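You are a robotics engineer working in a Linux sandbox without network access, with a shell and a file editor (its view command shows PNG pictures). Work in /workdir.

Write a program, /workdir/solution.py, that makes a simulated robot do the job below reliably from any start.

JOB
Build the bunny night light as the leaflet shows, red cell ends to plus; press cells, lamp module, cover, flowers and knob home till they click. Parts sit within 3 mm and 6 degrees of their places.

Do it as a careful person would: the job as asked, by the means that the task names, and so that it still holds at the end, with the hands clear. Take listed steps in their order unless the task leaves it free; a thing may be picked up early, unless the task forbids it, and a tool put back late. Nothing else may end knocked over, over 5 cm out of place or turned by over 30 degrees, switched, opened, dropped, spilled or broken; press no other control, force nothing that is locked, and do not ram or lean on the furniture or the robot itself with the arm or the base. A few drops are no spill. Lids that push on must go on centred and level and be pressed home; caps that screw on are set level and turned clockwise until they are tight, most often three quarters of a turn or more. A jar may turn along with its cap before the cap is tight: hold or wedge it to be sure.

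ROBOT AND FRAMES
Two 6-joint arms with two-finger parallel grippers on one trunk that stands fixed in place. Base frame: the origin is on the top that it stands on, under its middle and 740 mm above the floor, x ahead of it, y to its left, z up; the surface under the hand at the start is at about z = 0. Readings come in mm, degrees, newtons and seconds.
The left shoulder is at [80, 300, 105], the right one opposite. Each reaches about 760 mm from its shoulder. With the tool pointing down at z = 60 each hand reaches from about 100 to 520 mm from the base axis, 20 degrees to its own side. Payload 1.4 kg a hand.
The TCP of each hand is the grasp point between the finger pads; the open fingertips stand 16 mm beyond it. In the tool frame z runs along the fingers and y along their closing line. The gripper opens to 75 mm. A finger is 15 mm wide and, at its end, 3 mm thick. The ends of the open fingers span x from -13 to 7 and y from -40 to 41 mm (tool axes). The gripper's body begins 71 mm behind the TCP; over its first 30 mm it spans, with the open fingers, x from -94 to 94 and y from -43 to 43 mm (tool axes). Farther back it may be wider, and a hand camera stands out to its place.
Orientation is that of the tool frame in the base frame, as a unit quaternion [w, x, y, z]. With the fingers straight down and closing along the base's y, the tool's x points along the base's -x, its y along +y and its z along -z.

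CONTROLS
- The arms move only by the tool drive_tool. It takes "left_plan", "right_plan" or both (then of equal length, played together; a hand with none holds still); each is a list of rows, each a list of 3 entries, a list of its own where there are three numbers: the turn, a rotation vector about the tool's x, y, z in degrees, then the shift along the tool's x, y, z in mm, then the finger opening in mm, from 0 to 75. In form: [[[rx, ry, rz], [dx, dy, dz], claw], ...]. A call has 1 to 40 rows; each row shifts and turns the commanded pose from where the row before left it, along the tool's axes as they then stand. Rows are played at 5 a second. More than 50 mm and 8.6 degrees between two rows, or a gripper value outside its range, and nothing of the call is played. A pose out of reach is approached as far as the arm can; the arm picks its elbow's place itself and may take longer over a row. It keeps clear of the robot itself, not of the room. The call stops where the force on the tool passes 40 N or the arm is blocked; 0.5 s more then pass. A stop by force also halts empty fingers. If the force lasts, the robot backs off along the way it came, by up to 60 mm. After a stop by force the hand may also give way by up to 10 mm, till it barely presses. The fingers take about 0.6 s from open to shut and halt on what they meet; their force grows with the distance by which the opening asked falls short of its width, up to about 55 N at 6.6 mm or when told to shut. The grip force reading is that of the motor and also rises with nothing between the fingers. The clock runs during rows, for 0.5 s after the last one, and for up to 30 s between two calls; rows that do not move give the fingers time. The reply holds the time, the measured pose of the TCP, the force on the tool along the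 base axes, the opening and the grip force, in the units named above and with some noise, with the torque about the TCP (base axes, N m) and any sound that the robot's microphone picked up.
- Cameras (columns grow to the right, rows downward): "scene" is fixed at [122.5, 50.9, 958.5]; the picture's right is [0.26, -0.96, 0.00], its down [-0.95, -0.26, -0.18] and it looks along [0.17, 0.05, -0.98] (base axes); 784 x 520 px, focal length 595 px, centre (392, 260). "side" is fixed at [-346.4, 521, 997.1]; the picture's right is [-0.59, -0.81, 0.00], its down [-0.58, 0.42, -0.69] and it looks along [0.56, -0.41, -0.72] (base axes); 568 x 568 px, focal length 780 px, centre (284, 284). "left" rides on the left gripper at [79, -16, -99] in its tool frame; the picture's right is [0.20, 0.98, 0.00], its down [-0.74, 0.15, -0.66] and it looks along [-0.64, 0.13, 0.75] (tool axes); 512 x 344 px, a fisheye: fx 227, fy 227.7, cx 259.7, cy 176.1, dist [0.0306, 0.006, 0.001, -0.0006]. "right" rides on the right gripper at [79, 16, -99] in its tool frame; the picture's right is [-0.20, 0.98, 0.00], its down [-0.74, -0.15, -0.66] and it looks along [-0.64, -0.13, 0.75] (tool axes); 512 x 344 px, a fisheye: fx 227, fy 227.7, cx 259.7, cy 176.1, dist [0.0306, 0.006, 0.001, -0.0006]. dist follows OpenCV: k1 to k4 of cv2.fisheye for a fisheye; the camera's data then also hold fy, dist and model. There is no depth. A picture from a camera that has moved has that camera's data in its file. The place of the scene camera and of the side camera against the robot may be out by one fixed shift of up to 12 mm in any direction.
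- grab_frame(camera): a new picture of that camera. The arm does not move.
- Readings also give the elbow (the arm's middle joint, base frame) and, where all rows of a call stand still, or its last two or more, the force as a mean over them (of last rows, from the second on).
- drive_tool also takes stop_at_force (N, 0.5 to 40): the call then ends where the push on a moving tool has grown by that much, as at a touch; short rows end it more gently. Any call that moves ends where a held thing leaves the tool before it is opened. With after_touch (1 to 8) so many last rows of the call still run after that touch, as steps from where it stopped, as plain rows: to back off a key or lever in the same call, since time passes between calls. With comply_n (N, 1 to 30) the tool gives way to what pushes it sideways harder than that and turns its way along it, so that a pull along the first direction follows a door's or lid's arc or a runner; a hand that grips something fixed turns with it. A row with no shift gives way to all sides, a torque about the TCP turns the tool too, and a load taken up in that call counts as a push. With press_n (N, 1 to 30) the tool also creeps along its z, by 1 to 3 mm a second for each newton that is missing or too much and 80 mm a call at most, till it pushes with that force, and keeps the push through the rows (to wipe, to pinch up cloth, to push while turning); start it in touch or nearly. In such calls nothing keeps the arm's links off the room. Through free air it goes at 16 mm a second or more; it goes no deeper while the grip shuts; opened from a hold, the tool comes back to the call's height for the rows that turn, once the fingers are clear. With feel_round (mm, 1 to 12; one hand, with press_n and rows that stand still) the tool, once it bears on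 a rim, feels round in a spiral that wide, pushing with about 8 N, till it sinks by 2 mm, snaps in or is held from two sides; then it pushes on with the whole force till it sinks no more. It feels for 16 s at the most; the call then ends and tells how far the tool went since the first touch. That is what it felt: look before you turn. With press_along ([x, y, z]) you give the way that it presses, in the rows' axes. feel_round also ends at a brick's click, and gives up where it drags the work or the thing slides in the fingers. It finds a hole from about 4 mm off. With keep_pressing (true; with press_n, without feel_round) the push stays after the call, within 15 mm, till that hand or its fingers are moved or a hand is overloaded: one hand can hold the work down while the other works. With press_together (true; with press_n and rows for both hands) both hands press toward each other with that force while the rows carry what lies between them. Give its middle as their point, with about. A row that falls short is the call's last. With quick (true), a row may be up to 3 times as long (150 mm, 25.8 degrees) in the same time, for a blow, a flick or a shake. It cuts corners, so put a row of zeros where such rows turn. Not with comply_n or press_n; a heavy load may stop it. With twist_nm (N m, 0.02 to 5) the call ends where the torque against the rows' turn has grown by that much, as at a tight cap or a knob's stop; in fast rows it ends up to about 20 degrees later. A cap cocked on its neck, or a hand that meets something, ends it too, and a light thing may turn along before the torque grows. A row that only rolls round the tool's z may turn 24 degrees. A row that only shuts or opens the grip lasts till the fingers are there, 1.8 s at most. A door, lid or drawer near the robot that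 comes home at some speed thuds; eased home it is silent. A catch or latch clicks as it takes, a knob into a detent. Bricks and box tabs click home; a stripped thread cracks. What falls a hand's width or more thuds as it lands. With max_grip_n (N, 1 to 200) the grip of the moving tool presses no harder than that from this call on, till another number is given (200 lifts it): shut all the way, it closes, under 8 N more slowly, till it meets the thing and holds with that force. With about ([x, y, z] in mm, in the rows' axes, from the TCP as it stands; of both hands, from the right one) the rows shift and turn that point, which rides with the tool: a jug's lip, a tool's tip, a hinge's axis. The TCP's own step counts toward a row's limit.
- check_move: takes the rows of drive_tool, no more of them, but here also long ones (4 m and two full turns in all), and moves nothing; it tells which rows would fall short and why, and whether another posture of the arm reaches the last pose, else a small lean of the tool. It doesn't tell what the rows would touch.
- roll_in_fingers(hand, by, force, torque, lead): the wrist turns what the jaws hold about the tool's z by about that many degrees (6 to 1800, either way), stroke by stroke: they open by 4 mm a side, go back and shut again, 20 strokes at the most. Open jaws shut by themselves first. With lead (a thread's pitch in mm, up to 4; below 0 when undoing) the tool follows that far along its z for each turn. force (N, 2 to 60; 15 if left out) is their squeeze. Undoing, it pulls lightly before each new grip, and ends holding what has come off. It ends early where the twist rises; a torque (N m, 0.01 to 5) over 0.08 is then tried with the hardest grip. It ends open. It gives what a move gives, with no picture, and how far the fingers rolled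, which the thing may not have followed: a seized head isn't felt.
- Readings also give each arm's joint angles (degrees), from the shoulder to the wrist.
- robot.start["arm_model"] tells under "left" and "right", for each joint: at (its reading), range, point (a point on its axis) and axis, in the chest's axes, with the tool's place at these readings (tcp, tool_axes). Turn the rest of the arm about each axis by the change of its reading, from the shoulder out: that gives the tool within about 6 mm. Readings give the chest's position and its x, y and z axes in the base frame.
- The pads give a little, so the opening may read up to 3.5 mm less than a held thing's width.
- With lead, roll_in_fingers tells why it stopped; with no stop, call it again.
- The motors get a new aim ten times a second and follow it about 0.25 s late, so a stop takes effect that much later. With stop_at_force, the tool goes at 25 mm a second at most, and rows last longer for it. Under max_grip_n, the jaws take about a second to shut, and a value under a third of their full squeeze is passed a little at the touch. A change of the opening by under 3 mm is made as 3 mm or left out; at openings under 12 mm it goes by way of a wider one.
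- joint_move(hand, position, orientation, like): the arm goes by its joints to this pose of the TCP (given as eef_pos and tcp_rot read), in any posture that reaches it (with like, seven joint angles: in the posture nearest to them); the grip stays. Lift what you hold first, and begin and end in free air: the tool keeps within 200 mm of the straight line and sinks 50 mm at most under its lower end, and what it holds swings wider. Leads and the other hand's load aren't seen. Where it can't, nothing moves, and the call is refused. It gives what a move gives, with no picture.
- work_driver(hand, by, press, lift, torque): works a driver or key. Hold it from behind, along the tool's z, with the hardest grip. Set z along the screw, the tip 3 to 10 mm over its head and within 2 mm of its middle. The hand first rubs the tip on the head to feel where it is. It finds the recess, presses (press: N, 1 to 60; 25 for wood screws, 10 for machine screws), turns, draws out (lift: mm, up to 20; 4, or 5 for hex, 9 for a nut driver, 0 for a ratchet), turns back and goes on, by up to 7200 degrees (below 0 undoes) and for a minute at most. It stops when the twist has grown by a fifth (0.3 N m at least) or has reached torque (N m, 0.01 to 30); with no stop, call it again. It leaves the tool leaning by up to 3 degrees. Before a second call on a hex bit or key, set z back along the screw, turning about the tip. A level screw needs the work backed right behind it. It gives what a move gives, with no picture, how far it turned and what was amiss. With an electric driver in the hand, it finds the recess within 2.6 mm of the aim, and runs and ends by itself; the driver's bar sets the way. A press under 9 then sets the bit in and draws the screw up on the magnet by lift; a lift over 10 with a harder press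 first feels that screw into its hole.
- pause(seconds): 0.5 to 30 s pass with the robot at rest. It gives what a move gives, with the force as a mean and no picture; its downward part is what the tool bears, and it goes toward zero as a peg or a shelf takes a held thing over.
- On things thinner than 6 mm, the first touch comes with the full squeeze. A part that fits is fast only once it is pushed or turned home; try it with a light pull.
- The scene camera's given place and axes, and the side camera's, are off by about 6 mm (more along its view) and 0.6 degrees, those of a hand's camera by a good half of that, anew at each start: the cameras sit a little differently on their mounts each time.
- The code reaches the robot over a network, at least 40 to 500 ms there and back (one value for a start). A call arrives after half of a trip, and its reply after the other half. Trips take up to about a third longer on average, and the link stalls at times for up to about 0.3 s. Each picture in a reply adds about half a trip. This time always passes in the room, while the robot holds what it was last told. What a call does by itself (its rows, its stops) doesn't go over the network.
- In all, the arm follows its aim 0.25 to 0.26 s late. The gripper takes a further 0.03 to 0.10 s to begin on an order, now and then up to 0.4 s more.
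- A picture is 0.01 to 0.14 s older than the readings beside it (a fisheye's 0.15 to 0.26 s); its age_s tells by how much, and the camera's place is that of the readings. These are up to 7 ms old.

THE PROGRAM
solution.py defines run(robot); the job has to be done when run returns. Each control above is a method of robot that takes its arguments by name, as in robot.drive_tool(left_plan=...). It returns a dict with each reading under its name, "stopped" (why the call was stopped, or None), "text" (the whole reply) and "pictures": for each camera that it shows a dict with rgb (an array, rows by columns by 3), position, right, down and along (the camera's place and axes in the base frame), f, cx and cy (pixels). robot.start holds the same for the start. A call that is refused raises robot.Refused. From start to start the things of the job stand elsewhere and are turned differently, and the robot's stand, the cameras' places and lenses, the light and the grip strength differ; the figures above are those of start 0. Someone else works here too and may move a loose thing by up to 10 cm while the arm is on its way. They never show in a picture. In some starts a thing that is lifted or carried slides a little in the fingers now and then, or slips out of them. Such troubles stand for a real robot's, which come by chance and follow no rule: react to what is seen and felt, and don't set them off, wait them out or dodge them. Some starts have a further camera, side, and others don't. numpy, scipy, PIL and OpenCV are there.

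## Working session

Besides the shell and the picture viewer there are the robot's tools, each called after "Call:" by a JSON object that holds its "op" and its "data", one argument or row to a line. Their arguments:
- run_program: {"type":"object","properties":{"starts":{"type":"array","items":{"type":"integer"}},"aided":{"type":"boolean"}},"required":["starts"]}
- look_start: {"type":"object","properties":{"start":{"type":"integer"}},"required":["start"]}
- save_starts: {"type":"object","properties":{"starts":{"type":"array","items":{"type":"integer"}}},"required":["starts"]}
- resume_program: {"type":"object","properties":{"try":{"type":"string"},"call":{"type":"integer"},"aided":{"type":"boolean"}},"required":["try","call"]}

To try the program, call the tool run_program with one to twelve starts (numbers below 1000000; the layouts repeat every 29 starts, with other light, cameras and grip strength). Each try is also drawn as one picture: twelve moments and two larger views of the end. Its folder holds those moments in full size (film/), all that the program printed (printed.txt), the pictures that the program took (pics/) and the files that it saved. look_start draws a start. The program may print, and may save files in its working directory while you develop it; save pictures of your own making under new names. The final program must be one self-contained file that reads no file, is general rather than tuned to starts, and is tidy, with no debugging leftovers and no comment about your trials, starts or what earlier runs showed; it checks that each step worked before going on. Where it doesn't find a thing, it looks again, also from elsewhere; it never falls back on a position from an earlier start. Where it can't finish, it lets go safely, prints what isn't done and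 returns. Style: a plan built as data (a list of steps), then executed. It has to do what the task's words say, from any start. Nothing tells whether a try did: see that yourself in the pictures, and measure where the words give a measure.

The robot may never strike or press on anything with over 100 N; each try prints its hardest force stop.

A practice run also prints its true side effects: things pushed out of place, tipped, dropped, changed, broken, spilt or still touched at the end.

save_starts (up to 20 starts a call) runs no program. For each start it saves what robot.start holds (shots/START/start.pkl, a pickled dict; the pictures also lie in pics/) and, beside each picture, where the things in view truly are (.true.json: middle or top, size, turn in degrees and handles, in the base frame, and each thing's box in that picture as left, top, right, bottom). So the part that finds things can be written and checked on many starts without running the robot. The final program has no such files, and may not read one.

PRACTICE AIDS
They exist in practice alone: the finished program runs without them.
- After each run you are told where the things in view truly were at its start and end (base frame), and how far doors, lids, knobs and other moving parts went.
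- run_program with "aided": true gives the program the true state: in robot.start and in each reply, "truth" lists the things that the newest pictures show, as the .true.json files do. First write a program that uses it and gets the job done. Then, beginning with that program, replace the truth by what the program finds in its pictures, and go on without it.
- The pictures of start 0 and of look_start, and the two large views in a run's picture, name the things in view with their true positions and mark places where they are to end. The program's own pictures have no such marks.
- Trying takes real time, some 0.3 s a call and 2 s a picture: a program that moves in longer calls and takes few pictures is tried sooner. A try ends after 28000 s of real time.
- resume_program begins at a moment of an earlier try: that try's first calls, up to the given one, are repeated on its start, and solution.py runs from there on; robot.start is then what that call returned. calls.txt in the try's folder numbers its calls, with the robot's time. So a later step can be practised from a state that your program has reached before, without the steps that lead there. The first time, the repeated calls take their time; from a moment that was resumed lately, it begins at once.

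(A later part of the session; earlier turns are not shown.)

Call:
{"op": "run_program", "data": {
  "starts": [284,285,286,287,288,289,290,291,292,293,296,299]
}}

```text
start 284: the program ran to its end; ended at 645 s after 257 calls; force stops 0; side effects: none; picture: runs/064_start284/film.png
truly, at the start (base frame, mm): night light base middle [326.0, 9.0, 29.0], turned -97.0 degrees; yellow diffuser middle [342.0, -247.0, 27.0], turned -98.0 degrees; hollow bunny shade middle [303.0, 182.0, 47.0], turned 39.0 degrees; battery cell middle [280.0, -135.0, 16.0], turned -100.0 degrees; battery cell middle [325.0, -142.0, 16.0], turned -100.0 degrees; lamp module middle [279.0, -231.0, 25.0], turned -100.0 degrees; green lamp cover middle [442.0, 187.0, 32.0], turned -97.0 degrees; wooden dimmer knob middle [370.0, -186.0, 18.0], turned -100.0 degrees; pink flower peg middle [432.0, -156.0, 16.0], turned -100.0 degrees; pink flower peg middle [422.0, -210.0, 16.0], turned -100.0 degrees; pink flower peg middle [413.0, -265.0, 16.0], turned -100.0 degrees; night light cover board middle [392.0, 194.0, 5.0], turned -97.0 degrees; night light fittings board middle [345.0, -202.0, 6.0], turned -100.0 degrees; night light leaflet middle [613.0, -21.0, 133.0], turned -95.0 degrees
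truly, at the end (base frame, mm): night light base middle [327.0, 10.0, 29.0], turned -97.0 degrees; yellow diffuser middle [327.0, 9.0, 64.0], turned -132.0 degrees; hollow bunny shade middle [329.0, 19.0, 98.0], turned -98.0 degrees; battery cell middle [357.0, 6.0, 25.0], turned -97.0 degrees; battery cell middle [296.0, 13.0, 25.0], turned -97.0 degrees; lamp module middle [327.0, 10.0, 39.0], turned -97.0 degrees; green lamp cover middle [327.0, 10.0, 37.0], turned -98.0 degrees; wooden dimmer knob middle [287.0, -34.0, 56.0], turned -141.0 degrees; pink flower peg middle [287.0, 34.0, 53.0], turned -102.0 degrees; pink flower peg middle [282.0, 1.0, 53.0], turned -38.0 degrees; pink flower peg middle [298.0, 66.0, 53.0], turned -160.0 degrees; night light fittings board middle [345.0, -202.0, 6.0], turned -100.0 degrees; night light cover board middle [392.0, 194.0, 5.0], turned -97.0 degrees
The night light is built.

start 285: the program ran to its end; ended at 564 s after 228 calls; force stops 0; side effects: none; picture: runs/064_start285/film.png
truly, at the start (base frame, mm): night light base middle [280.0, 70.0, 29.0], turned -96.0 degrees; yellow diffuser middle [340.0, -176.0, 27.0], turned -86.0 degrees; hollow bunny shade middle [258.0, 286.0, 47.0], turned -57.0 degrees; battery cell middle [256.0, -80.0, 16.0], turned -87.0 degrees; battery cell middle [301.0, -78.0, 16.0], turned -87.0 degrees; lamp module middle [275.0, -174.0, 25.0], turned -87.0 degrees; green lamp cover middle [375.0, 301.0, 32.0], turned -93.0 degrees; wooden dimmer knob middle [355.0, -110.0, 18.0], turned -87.0 degrees; pink flower peg middle [409.0, -68.0, 16.0], turned -87.0 degrees; pink flower peg middle [411.0, -123.0, 16.0], turned -87.0 degrees; pink flower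 peg middle [414.0, -178.0, 16.0], turned -87.0 degrees; night light cover board middle [325.0, 304.0, 5.0], turned -93.0 degrees; night light fittings board middle [334.0, -131.0, 6.0], turned -87.0 degrees; night light leaflet middle [611.0, 53.0, 133.0], turned -82.0 degrees
truly, at the end (base frame, mm): night light base middle [280.0, 70.0, 29.0], turned -96.0 degrees; yellow diffuser middle [281.0, 69.0, 64.0], turned -156.0 degrees; hollow bunny shade middle [282.0, 80.0, 98.0], turned -96.0 degrees; battery cell middle [311.0, 67.0, 25.0], turned -96.0 degrees; battery cell middle [250.0, 73.0, 25.0], turned -96.0 degrees; lamp module middle [281.0, 70.0, 39.0], turned 84.0 degrees; green lamp cover middle [280.0, 70.0, 37.0], turned -96.0 degrees; wooden dimmer knob middle [242.0, 26.0, 56.0], turned -120.0 degrees; pink flower peg middle [239.0, 93.0, 53.0], turned -156.0 degrees; pink flower peg middle [236.0, 61.0, 53.0], turned -36.0 degrees; pink flower peg middle [250.0, 125.0, 53.0], turned -35.0 degrees; night light cover board middle [325.0, 304.0, 5.0], turned -93.0 degrees; night light fittings board middle [333.0, -131.0, 6.0], turned -87.0 degrees
The night light is built.

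start 286: the program ran to its end; ended at 640 s after 235 calls; force stops 0; side effects: none; picture: runs/064_start286/film.png
truly, at the start (base frame, mm): night light base middle [326.0, 44.0, 29.0], turned -112.0 degrees; yellow diffuser middle [352.0, -215.0, 27.0], turned -94.0 degrees; hollow bunny shade middle [291.0, 203.0, 47.0], turned 136.0 degrees; battery cell middle [283.0, -107.0, 16.0], turned -96.0 degrees; battery cell middle [328.0, -112.0, 16.0], turned -96.0 degrees; lamp module middle [288.0, -203.0, 25.0], turned -96.0 degrees; green lamp cover middle [470.0, 244.0, 32.0], turned -99.0 degrees; wooden dimmer knob middle [376.0, -152.0, 18.0], turned -96.0 degrees; pink flower peg middle [436.0, -119.0, 16.0], turned -96.0 degrees; pink flower peg middle [430.0, -173.0, 16.0], turned -96.0 degrees; pink flower peg middle [424.0, -228.0, 16.0], turned -96.0 degrees; night light cover board middle [421.0, 252.0, 5.0], turned -99.0 degrees; night light fittings board middle [352.0, -170.0, 6.0], turned -96.0 degrees; night light leaflet middle [674.0, 106.0, 133.0], turned -94.0 degrees
truly, at the end (base frame, mm): night light base middle [326.0, 44.0, 29.0], turned -112.0 degrees; yellow diffuser middle [327.0, 44.0, 64.0], turned 68.0 degrees; hollow bunny shade middle [331.0, 53.0, 98.0], turned -112.0 degrees; battery cell middle [355.0, 33.0, 25.0], turned -112.0 degrees; battery cell middle [297.0, 56.0, 25.0], turned -112.0 degrees; lamp module middle [326.0, 44.0, 39.0], turned -112.0 degrees; green lamp cover middle [326.0, 44.0, 37.0], turned -112.0 degrees; wooden dimmer knob middle [276.0, 12.0, 56.0], turned -150.0 degrees; pink flower peg middle [281.0, 47.0, 53.0], turned 129.0 degrees; pink flower peg middle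 [312.0, 106.0, 53.0], turned -51.0 degrees; pink flower peg middle [293.0, 78.0, 53.0], turned -173.0 degrees; night light cover board middle [421.0, 252.0, 5.0], turned -99.0 degrees; night light fittings board middle [352.0, -170.0, 6.0], turned -97.0 degrees
The night light is built.

start 287: the program ran to its end; ended at 578 s after 219 calls; force stops 0; side effects: none; picture: runs/064_start287/film.png
truly, at the start (base frame, mm): night light base middle [242.0, 35.0, 29.0], turned -92.0 degrees; yellow diffuser middle [275.0, -225.0, 27.0], turned -90.0 degrees; hollow bunny shade middle [194.0, 213.0, 47.0], turned 74.0 degrees; battery cell middle [199.0, -122.0, 16.0], turned -92.0 degrees; battery cell middle [244.0, -124.0, 16.0], turned -92.0 degrees; lamp module middle [211.0, -218.0, 25.0], turned -92.0 degrees; green lamp cover middle [358.0, 323.0, 32.0], turned 136.0 degrees; wooden dimmer knob middle [295.0, -161.0, 18.0], turned -92.0 degrees; pink flower peg middle [352.0, -123.0, 16.0], turned -92.0 degrees; pink flower peg middle [350.0, -178.0, 16.0], turned -92.0 degrees; pink flower peg middle [348.0, -233.0, 16.0], turned -92.0 degrees; night light cover board middle [315.0, 237.0, 5.0], turned -99.0 degrees; night light fittings board middle [272.0, -180.0, 6.0], turned -92.0 degrees; night light leaflet middle [581.0, 89.0, 133.0], turned -90.0 degrees
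truly, at the end (base frame, mm): night light base middle [242.0, 35.0, 29.0], turned -92.0 degrees; yellow diffuser middle [242.0, 34.0, 64.0], turned -123.0 degrees; hollow bunny shade middle [241.0, 45.0, 98.0], turned -93.0 degrees; battery cell middle [273.0, 34.0, 25.0], turned -92.0 degrees; battery cell middle [211.0, 36.0, 25.0], turned -92.0 degrees; lamp module middle [242.0, 34.0, 39.0], turned -91.0 degrees; green lamp cover middle [242.0, 35.0, 37.0], turned -92.0 degrees; wooden dimmer knob middle [206.0, -12.0, 56.0], turned -128.0 degrees; pink flower peg middle [199.0, 55.0, 53.0], turned -92.0 degrees; pink flower peg middle [198.0, 22.0, 53.0], turned -32.0 degrees; pink flower peg middle [208.0, 88.0, 53.0], turned -153.0 degrees; night light cover board middle [315.0, 237.0, 5.0], turned -99.0 degrees; night light fittings board middle [271.0, -180.0, 6.0], turned -92.0 degrees
The night light is built.

start 288: the program ran to its end; ended at 504 s after 204 calls; force stops 0; side effects: none; picture: runs/064_start288/film.png
truly, at the start (base frame, mm): night light base middle [324.0, -67.0, 29.0], turned -95.0 degrees; yellow diffuser middle [346.0, -335.0, 27.0], turned -93.0 degrees; hollow bunny shade middle [307.0, 65.0, 47.0], turned 142.0 degrees; battery cell middle [275.0, -228.0, 16.0], turned -95.0 degrees; battery cell middle [320.0, -232.0, 16.0], turned -95.0 degrees; lamp module middle [282.0, -324.0, 25.0], turned -95.0 degrees; green lamp cover middle [454.0, 128.0, 32.0], turned -94.0 degrees; wooden dimmer knob middle [368.0, -271.0, 18.0], turned -95.0 degrees; pink flower peg middle [428.0, -236.0, 16.0], turned -95.0 degrees; pink flower peg middle [423.0, -291.0, 16.0], turned -95.0 degrees; pink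 flower peg middle [418.0, -346.0, 16.0], turned -95.0 degrees; night light fittings board middle [345.0, -289.0, 6.0], turned -95.0 degrees; night light cover board middle [404.0, 131.0, 5.0], turned -94.0 degrees; night light leaflet middle [652.0, -156.0, 133.0], turned -93.0 degrees
truly, at the end (base frame, mm): night light base middle [324.0, -67.0, 29.0], turned -95.0 degrees; yellow diffuser middle [325.0, -67.0, 64.0], turned -156.0 degrees; hollow bunny shade middle [326.0, -57.0, 98.0], turned -96.0 degrees; battery cell middle [294.0, -64.0, 25.0], turned -95.0 degrees; battery cell middle [355.0, -69.0, 25.0], turned -95.0 degrees; lamp module middle [324.0, -67.0, 39.0], turned -95.0 degrees; green lamp cover middle [324.0, -67.0, 37.0], turned -95.0 degrees; wooden dimmer knob middle [286.0, -111.0, 56.0], turned -166.0 degrees; pink flower peg middle [283.0, -43.0, 53.0], turned -36.0 degrees; pink flower peg middle [280.0, -76.0, 53.0], turned -37.0 degrees; pink flower peg middle [294.0, -12.0, 53.0], turned -156.0 degrees; night light fittings board middle [344.0, -289.0, 6.0], turned -95.0 degrees
The night light is built.

start 289: the program ran to its end; ended at 695 s after 251 calls; force stops 0; side effects: none; picture: runs/064_start289/film.png
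truly, at the start (base frame, mm): night light base middle [281.0, 95.0, 29.0], turned -84.0 degrees; yellow diffuser middle [352.0, -152.0, 27.0], turned -84.0 degrees; hollow bunny shade middle [184.0, 237.0, 45.0], turned 77.0 degrees; battery cell middle [265.0, -58.0, 16.0], turned -86.0 degrees; battery cell middle [310.0, -55.0, 16.0], turned -86.0 degrees; lamp module middle [287.0, -151.0, 25.0], turned -86.0 degrees; green lamp cover middle [331.0, 338.0, 32.0], turned 60.0 degrees; wooden dimmer knob middle [365.0, -86.0, 18.0], turned -86.0 degrees; pink flower peg middle [418.0, -43.0, 16.0], turned -86.0 degrees; pink flower peg middle [421.0, -97.0, 16.0], turned -86.0 degrees; pink flower peg middle [425.0, -152.0, 16.0], turned -86.0 degrees; night light cover board middle [300.0, 308.0, 5.0], turned -72.0 degrees; night light fittings board middle [344.0, -108.0, 6.0], turned -86.0 degrees; night light leaflet middle [599.0, 49.0, 133.0], turned -78.0 degrees
truly, at the end (base frame, mm): night light base middle [281.0, 94.0, 29.0], turned -84.0 degrees; yellow diffuser middle [281.0, 94.0, 64.0], turned 110.0 degrees; hollow bunny shade middle [280.0, 103.0, 98.0], turned -85.0 degrees; battery cell middle [311.0, 98.0, 25.0], turned -83.0 degrees; battery cell middle [250.0, 91.0, 25.0], turned -84.0 degrees; lamp module middle [280.0, 94.0, 39.0], turned 97.0 degrees; green lamp cover middle [281.0, 94.0, 37.0], turned -84.0 degrees; wooden dimmer knob middle [252.0, 43.0, 56.0], turned -110.0 degrees; pink flower peg middle [239.0, 142.0, 53.0], turned -84.0 degrees; pink flower peg middle [236.0, 109.0, 53.0], turned -87.0 degrees; pink flower peg middle [239.0, 76.0, 53.0], turned -144.0 degrees; night light cover board middle [300.0, 308.0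, 5.0], turned -72.0 degrees
The night light is built.

start 290: the program ran to its end; ended at 582 s after 240 calls; force stops 0; side effects: none; picture: runs/064_start290/film.png
truly, at the start (base frame, mm): night light base middle [306.0, 31.0, 29.0], turned -91.0 degrees; yellow diffuser middle [384.0, -213.0, 27.0], turned -85.0 degrees; hollow bunny shade middle [217.0, 200.0, 47.0], turned -71.0 degrees; battery cell middle [298.0, -117.0, 16.0], turned -87.0 degrees; battery cell middle [343.0, -115.0, 16.0], turned -87.0 degrees; lamp module middle [319.0, -211.0, 25.0], turned -87.0 degrees; green lamp cover middle [381.0, 245.0, 32.0], turned -89.0 degrees; wooden dimmer knob middle [397.0, -147.0, 18.0], turned -87.0 degrees; pink flower peg middle [450.0, -103.0, 16.0], turned -87.0 degrees; pink flower peg middle [454.0, -158.0, 16.0], turned -87.0 degrees; pink flower peg middle [457.0, -213.0, 16.0], turned -87.0 degrees; night light cover board middle [331.0, 245.0, 5.0], turned -89.0 degrees; night light fittings board middle [376.0, -168.0, 6.0], turned -87.0 degrees; night light leaflet middle [609.0, 37.0, 133.0], turned -82.0 degrees
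truly, at the end (base frame, mm): night light base middle [307.0, 31.0, 29.0], turned -91.0 degrees; yellow diffuser middle [307.0, 30.0, 64.0], turned 179.0 degrees; hollow bunny shade middle [308.0, 40.0, 98.0], turned -92.0 degrees; battery cell middle [276.0, 31.0, 25.0], turned -91.0 degrees; battery cell middle [338.0, 30.0, 25.0], turned -91.0 degrees; lamp module middle [307.0, 30.0, 39.0], turned 89.0 degrees; green lamp cover middle [307.0, 31.0, 37.0], turned -91.0 degrees; wooden dimmer knob middle [272.0, -17.0, 56.0], turned -119.0 degrees; pink flower peg middle [264.0, 17.0, 53.0], turned 88.0 degrees; pink flower peg middle [264.0, 50.0, 53.0], turned -92.0 degrees; pink flower peg middle [271.0, 83.0, 53.0], turned -31.0 degrees; night light cover board middle [331.0, 245.0, 5.0], turned -89.0 degrees; night light fittings board middle [377.0, -168.0, 6.0], turned -87.0 degrees
The night light is built.

start 291: the program ran to its end; ended at 657 s after 256 calls; force stops 0; side effects: none; picture: runs/064_start291/film.png
truly, at the start (base frame, mm): night light base middle [300.0, 64.0, 29.0], turned -92.0 degrees; yellow diffuser middle [355.0, -188.0, 27.0], turned -86.0 degrees; hollow bunny shade middle [245.0, 249.0, 47.0], turned 56.0 degrees; battery cell middle [272.0, -90.0, 16.0], turned -88.0 degrees; battery cell middle [317.0, -89.0, 16.0], turned -88.0 degrees; lamp module middle [290.0, -185.0, 25.0], turned -88.0 degrees; green lamp cover middle [395.0, 299.0, 32.0], turned -91.0 degrees; wooden dimmer knob middle [370.0, -122.0, 18.0], turned -88.0 degrees; pink flower peg middle [425.0, -80.0, 16.0], turned -88.0 degrees; pink flower peg middle [426.0, -135.0, 16.0], turned -88.0 degrees; pink flower peg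 middle [428.0, -190.0, 16.0], turned -88.0 degrees; night light cover board middle [345.0, 300.0, 5.0], turned -91.0 degrees; night light fittings board middle [349.0, -143.0, 6.0], turned -88.0 degrees; night light leaflet middle [621.0, 69.0, 133.0], turned -87.0 degrees
truly, at the end (base frame, mm): night light base middle [300.0, 64.0, 29.0], turned -92.0 degrees; yellow diffuser middle [300.0, 63.0, 64.0], turned 86.0 degrees; hollow bunny shade middle [301.0, 74.0, 98.0], turned -93.0 degrees; battery cell middle [331.0, 62.0, 25.0], turned -92.0 degrees; battery cell middle [269.0, 65.0, 25.0], turned -92.0 degrees; lamp module middle [300.0, 64.0, 39.0], turned 88.0 degrees; green lamp cover middle [300.0, 64.0, 37.0], turned -92.0 degrees; wooden dimmer knob middle [265.0, 17.0, 56.0], turned -115.0 degrees; pink flower peg middle [258.0, 84.0, 53.0], turned -152.0 degrees; pink flower peg middle [266.0, 117.0, 53.0], turned 147.0 degrees; pink flower peg middle [257.0, 51.0, 53.0], turned -31.0 degrees; night light cover board middle [345.0, 300.0, 5.0], turned -91.0 degrees; night light fittings board middle [348.0, -143.0, 6.0], turned -88.0 degrees
The night light is built.

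start 292: the program ran to its end; ended at 637 s after 223 calls; force stops 0; side effects: none; picture: runs/064_start292/film.png
truly, at the start (base frame, mm): night light base middle [309.0, 2.0, 29.0], turned -96.0 degrees; yellow diffuser middle [370.0, -274.0, 27.0], turned -87.0 degrees; hollow bunny shade middle [267.0, 140.0, 47.0], turned -154.0 degrees; battery cell middle [288.0, -176.0, 16.0], turned -88.0 degrees; battery cell middle [333.0, -175.0, 16.0], turned -88.0 degrees; lamp module middle [305.0, -271.0, 25.0], turned -88.0 degrees; green lamp cover middle [417.0, 204.0, 32.0], turned -90.0 degrees; wooden dimmer knob middle [386.0, -209.0, 18.0], turned -88.0 degrees; pink flower peg middle [440.0, -167.0, 16.0], turned -88.0 degrees; pink flower peg middle [442.0, -222.0, 16.0], turned -88.0 degrees; pink flower peg middle [443.0, -277.0, 16.0], turned -88.0 degrees; night light fittings board middle [364.0, -229.0, 6.0], turned -88.0 degrees; night light cover board middle [367.0, 204.0, 5.0], turned -90.0 degrees; night light leaflet middle [633.0, 84.0, 133.0], turned -81.0 degrees
truly, at the end (base frame, mm): night light base middle [309.0, 3.0, 29.0], turned -96.0 degrees; yellow diffuser middle [309.0, 3.0, 64.0], turned -131.0 degrees; hollow bunny shade middle [311.0, 12.0, 98.0], turned -100.0 degrees; battery cell middle [278.0, 6.0, 25.0], turned -95.0 degrees; battery cell middle [340.0, -1.0, 25.0], turned -96.0 degrees; lamp module middle [309.0, 2.0, 39.0], turned -95.0 degrees; green lamp cover middle [309.0, 3.0, 37.0], turned -95.0 degrees; wooden dimmer knob middle [271.0, -42.0, 56.0], turned -124.0 degrees; pink flower peg middle [278.0, 58.0, 53.0], turned -156.0 degrees; pink flower peg middle [265.0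, -7.0, 53.0], turned -35.0 degrees; pink flower peg middle [268.0, 26.0, 53.0], turned -36.0 degrees; night light fittings board middle [364.0, -229.0, 6.0], turned -89.0 degrees; night light cover board middle [367.0, 204.0, 5.0], turned -90.0 degrees
The night light is built.

start 293: the program ran to its end; ended at 537 s after 224 calls; force stops 0; side effects: none; picture: runs/064_start293/film.png
truly, at the start (base frame, mm): night light base middle [284.0, -41.0, 29.0], turned -95.0 degrees; yellow diffuser middle [306.0, -297.0, 27.0], turned -96.0 degrees; hollow bunny shade middle [277.0, 241.0, 47.0], turned 63.0 degrees; battery cell middle [241.0, -186.0, 16.0], turned -98.0 degrees; battery cell middle [286.0, -193.0, 16.0], turned -98.0 degrees; lamp module middle [242.0, -282.0, 25.0], turned -98.0 degrees; green lamp cover middle [400.0, 151.0, 32.0], turned -100.0 degrees; wooden dimmer knob middle [332.0, -235.0, 18.0], turned -98.0 degrees; pink flower peg middle [393.0, -203.0, 16.0], turned -98.0 degrees; pink flower peg middle [386.0, -258.0, 16.0], turned -98.0 degrees; pink flower peg middle [378.0, -312.0, 16.0], turned -98.0 degrees; night light fittings board middle [308.0, -251.0, 6.0], turned -98.0 degrees; night light cover board middle [350.0, 160.0, 5.0], turned -100.0 degrees; night light leaflet middle [601.0, -130.0, 133.0], turned -100.0 degrees
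truly, at the end (base frame, mm): night light base middle [284.0, -41.0, 29.0], turned -95.0 degrees; yellow diffuser middle [285.0, -41.0, 64.0], turned -129.0 degrees; hollow bunny shade middle [286.0, -32.0, 98.0], turned -96.0 degrees; battery cell middle [253.0, -38.0, 25.0], turned -95.0 degrees; battery cell middle [315.0, -44.0, 25.0], turned -95.0 degrees; lamp module middle [284.0, -41.0, 39.0], turned -95.0 degrees; green lamp cover middle [284.0, -41.0, 37.0], turned -95.0 degrees; wooden dimmer knob middle [246.0, -85.0, 56.0], turned -140.0 degrees; pink flower peg middle [243.0, -18.0, 53.0], turned -36.0 degrees; pink flower peg middle [240.0, -51.0, 53.0], turned -35.0 degrees; pink flower peg middle [253.0, 14.0, 53.0], turned -157.0 degrees; night light fittings board middle [308.0, -251.0, 6.0], turned -98.0 degrees; night light cover board middle [350.0, 160.0, 5.0], turned -100.0 degrees
The night light is built.

start 296: the program ran to its end; ended at 577 s after 232 calls; force stops 0; side effects: none; picture: runs/064_start296/film.png
truly, at the start (base frame, mm): night light base middle [302.0, 78.0, 29.0], turned -128.0 degrees; yellow diffuser middle [174.0, -158.0, 27.0], turned -126.0 degrees; hollow bunny shade middle [312.0, 249.0, 43.0], turned 160.0 degrees; battery cell middle [173.0, -30.0, 16.0], turned -128.0 degrees; battery cell middle [208.0, -58.0, 16.0], turned -128.0 degrees; lamp module middle [126.0, -114.0, 25.0], turned -128.0 degrees; green lamp cover middle [514.0, 185.0, 32.0], turned -131.0 degrees; wooden dimmer knob middle [228.0, -118.0, 18.0], turned -128.0 degrees; pink flower peg middle [296.0, -121.0, 16.0], turned -128.0 degrees; pink flower peg middle [262.0, -164.0, 16.0], turned -128.0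 degrees; pink flower peg middle [228.0, -207.0, 16.0], turned -128.0 degrees; night light cover board middle [477.0, 218.0, 5.0], turned -131.0 degrees; night light fittings board middle [198.0, -120.0, 6.0], turned -128.0 degrees; night light leaflet middle [533.0, -137.0, 133.0], turned -126.0 degrees
truly, at the end (base frame, mm): night light base middle [302.0, 79.0, 29.0], turned -128.0 degrees; yellow diffuser middle [302.0, 79.0, 64.0], turned 171.0 degrees; hollow bunny shade middle [308.0, 86.0, 98.0], turned -130.0 degrees; battery cell middle [327.0, 60.0, 25.0], turned -128.0 degrees; battery cell middle [278.0, 98.0, 25.0], turned -127.0 degrees; lamp module middle [302.0, 79.0, 39.0], turned -128.0 degrees; green lamp cover middle [302.0, 79.0, 37.0], turned -128.0 degrees; wooden dimmer knob middle [246.0, 62.0, 56.0], turned -133.0 degrees; pink flower peg middle [305.0, 142.0, 53.0], turned 111.0 degrees; pink flower peg middle [280.0, 120.0, 53.0], turned -131.0 degrees; pink flower peg middle [260.0, 94.0, 53.0], turned 52.0 degrees; night light fittings board middle [198.0, -119.0, 6.0], turned -128.0 degrees; night light cover board middle [477.0, 218.0, 5.0], turned -131.0 degrees
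The night light is built.

start 299: the program ran to its end; ended at 560 s after 215 calls; force stops 0; side effects: none; picture: runs/064_start299/film.png
truly, at the start (base frame, mm): night light base middle [293.0, 50.0, 29.0], turned -81.0 degrees; yellow diffuser middle [360.0, -199.0, 27.0], turned -85.0 degrees; hollow bunny shade middle [258.0, 243.0, 47.0], turned -83.0 degrees; battery cell middle [274.0, -104.0, 16.0], turned -86.0 degrees; battery cell middle [319.0, -101.0, 16.0], turned -86.0 degrees; lamp module middle [295.0, -198.0, 25.0], turned -86.0 degrees; green lamp cover middle [396.0, 243.0, 32.0], turned 97.0 degrees; wooden dimmer knob middle [373.0, -133.0, 18.0], turned -86.0 degrees; pink flower peg middle [427.0, -89.0, 16.0], turned -86.0 degrees; pink flower peg middle [430.0, -144.0, 16.0], turned -86.0 degrees; pink flower peg middle [434.0, -199.0, 16.0], turned -86.0 degrees; night light cover board middle [341.0, 276.0, 5.0], turned -88.0 degrees; night light fittings board middle [353.0, -154.0, 6.0], turned -86.0 degrees; night light leaflet middle [588.0, -4.0, 133.0], turned -87.0 degrees
truly, at the end (base frame, mm): night light base middle [293.0, 51.0, 29.0], turned -81.0 degrees; yellow diffuser middle [293.0, 51.0, 64.0], turned 77.0 degrees; hollow bunny shade middle [291.0, 60.0, 98.0], turned -81.0 degrees; battery cell middle [323.0, 55.0, 25.0], turned -82.0 degrees; battery cell middle [262.0, 46.0, 25.0], turned -81.0 degrees; lamp module middle [293.0, 51.0, 39.0], turned -81.0 degrees; green lamp cover middle [293.0, 51.0, 37.0], turned -81.0 degrees; wooden dimmer knob middle [266.0, -2.0, 56.0], turned -112.0 degrees; pink flower peg middle [247.0, 63.0, 53.0], turned -82.0 degrees; pink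 flower peg middle [252.0, 31.0, 53.0], turned -82.0 degrees; pink flower peg middle [249.0, 97.0, 53.0], turned 158.0 degrees; night light cover board middle [341.0, 276.0, 5.0], turned -88.0 degrees; night light fittings board middle [352.0, -154.0, 6.0], turned -87.0 degrees
The night light is built.
```

```bash
cd /workdir && cmp solution.py dev/pure_v4.py && echo same && sed -n 1,30p solution.py && grep -n -E "print\(|open\(|pickle|imwrite|truth|TODO" solution.py; cat runs/06[34]_start*/printed.txt | sort | uniq -c
```

```text
same
"""Builds the bunny night light.

PLAN, at the end of this file, lists the leaflet's steps. Each part is found by fitting a model of it to the pictures,
picked up by the arm that suits it, felt into its seat and pressed home. A step counts as done when the part has been
heard to click or, for the two parts that only sit in their places, when the hand's camera shows it there.
"""
import contextlib
import copy
import functools
import itertools
from dataclasses import dataclass

import cv2
import numpy as np
from scipy.spatial import ConvexHull, QhullError

# ----------------------------------------------------------------------------
# Geometry. Poses are 4x4 matrices; lengths are in mm, angles in degrees.
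# ----------------------------------------------------------------------------

UP = np.array([0.0, 0.0, 1.0])


def norm(v):
    return float(np.linalg.norm(v))


def unit(v):
    v = np.asarray(v, float)
    return v / np.maximum(np.linalg.norm(v, axis=-1, keepdims=True), 1e-12)
2005:                print("%s: %s" % (step.name, setback))
2007:                print("%s: %s" % (step.name, jam))
2023:                print("clearing up: %s" % setback)
2057:        print("Not done: " + ", ".join(step.name for step in PLAN[len(done):]))
2059:        print("The night light is built.")
     24 The night light is built.
      1 bunny: the bunny does not sit in its place
      4 bunny: the bunny slipped out of the fingers
      1 cover: the cover is not where it was
      1 first cell: the base is not where it was
      1 knob: the knob is not where it was
```

View /workdir/runs/064_start296/film.png

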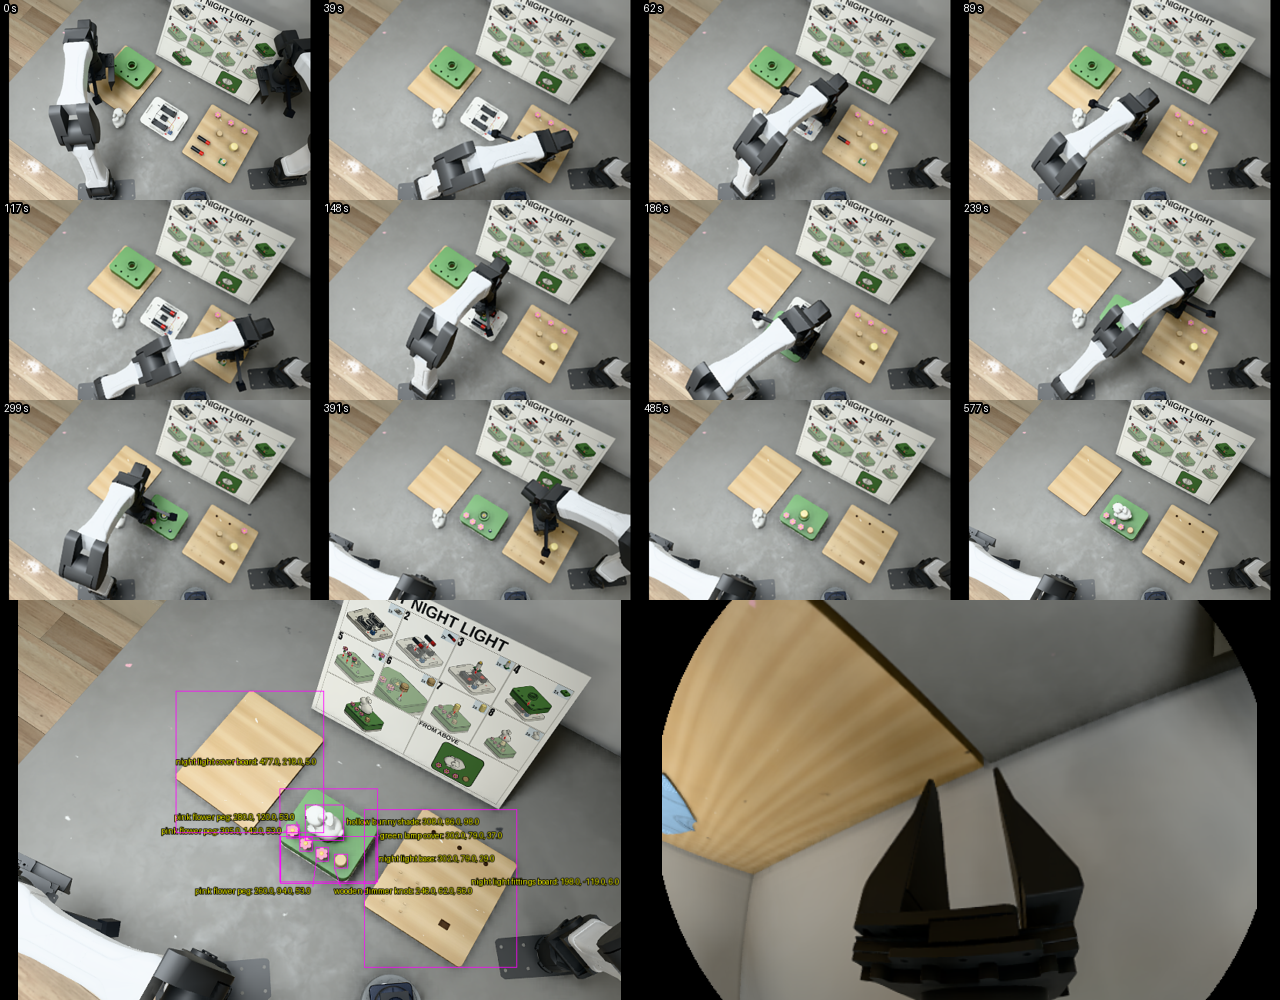

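View /workdir/runs/063_start281/film.png

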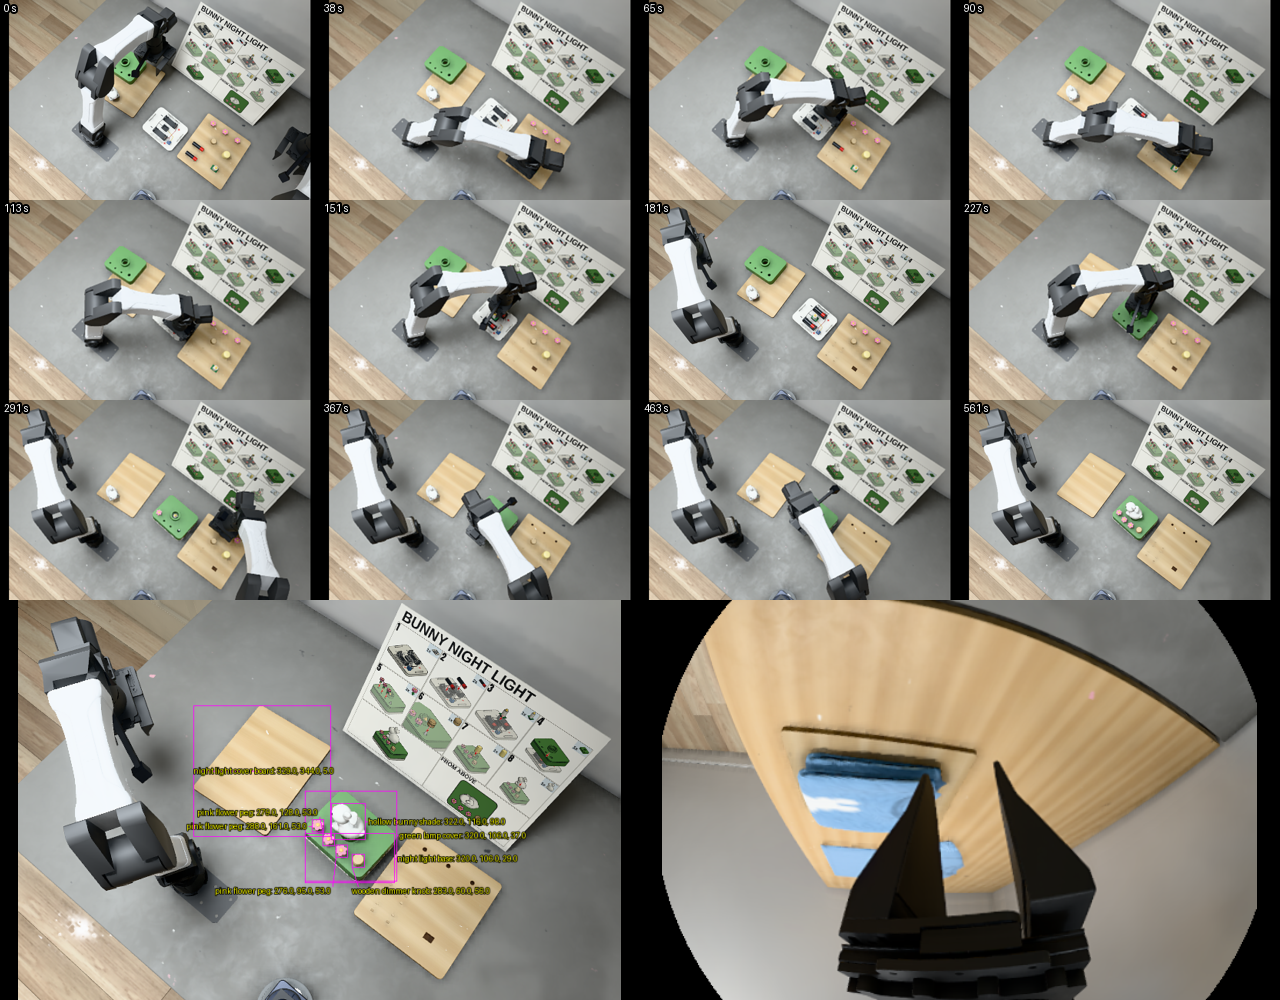

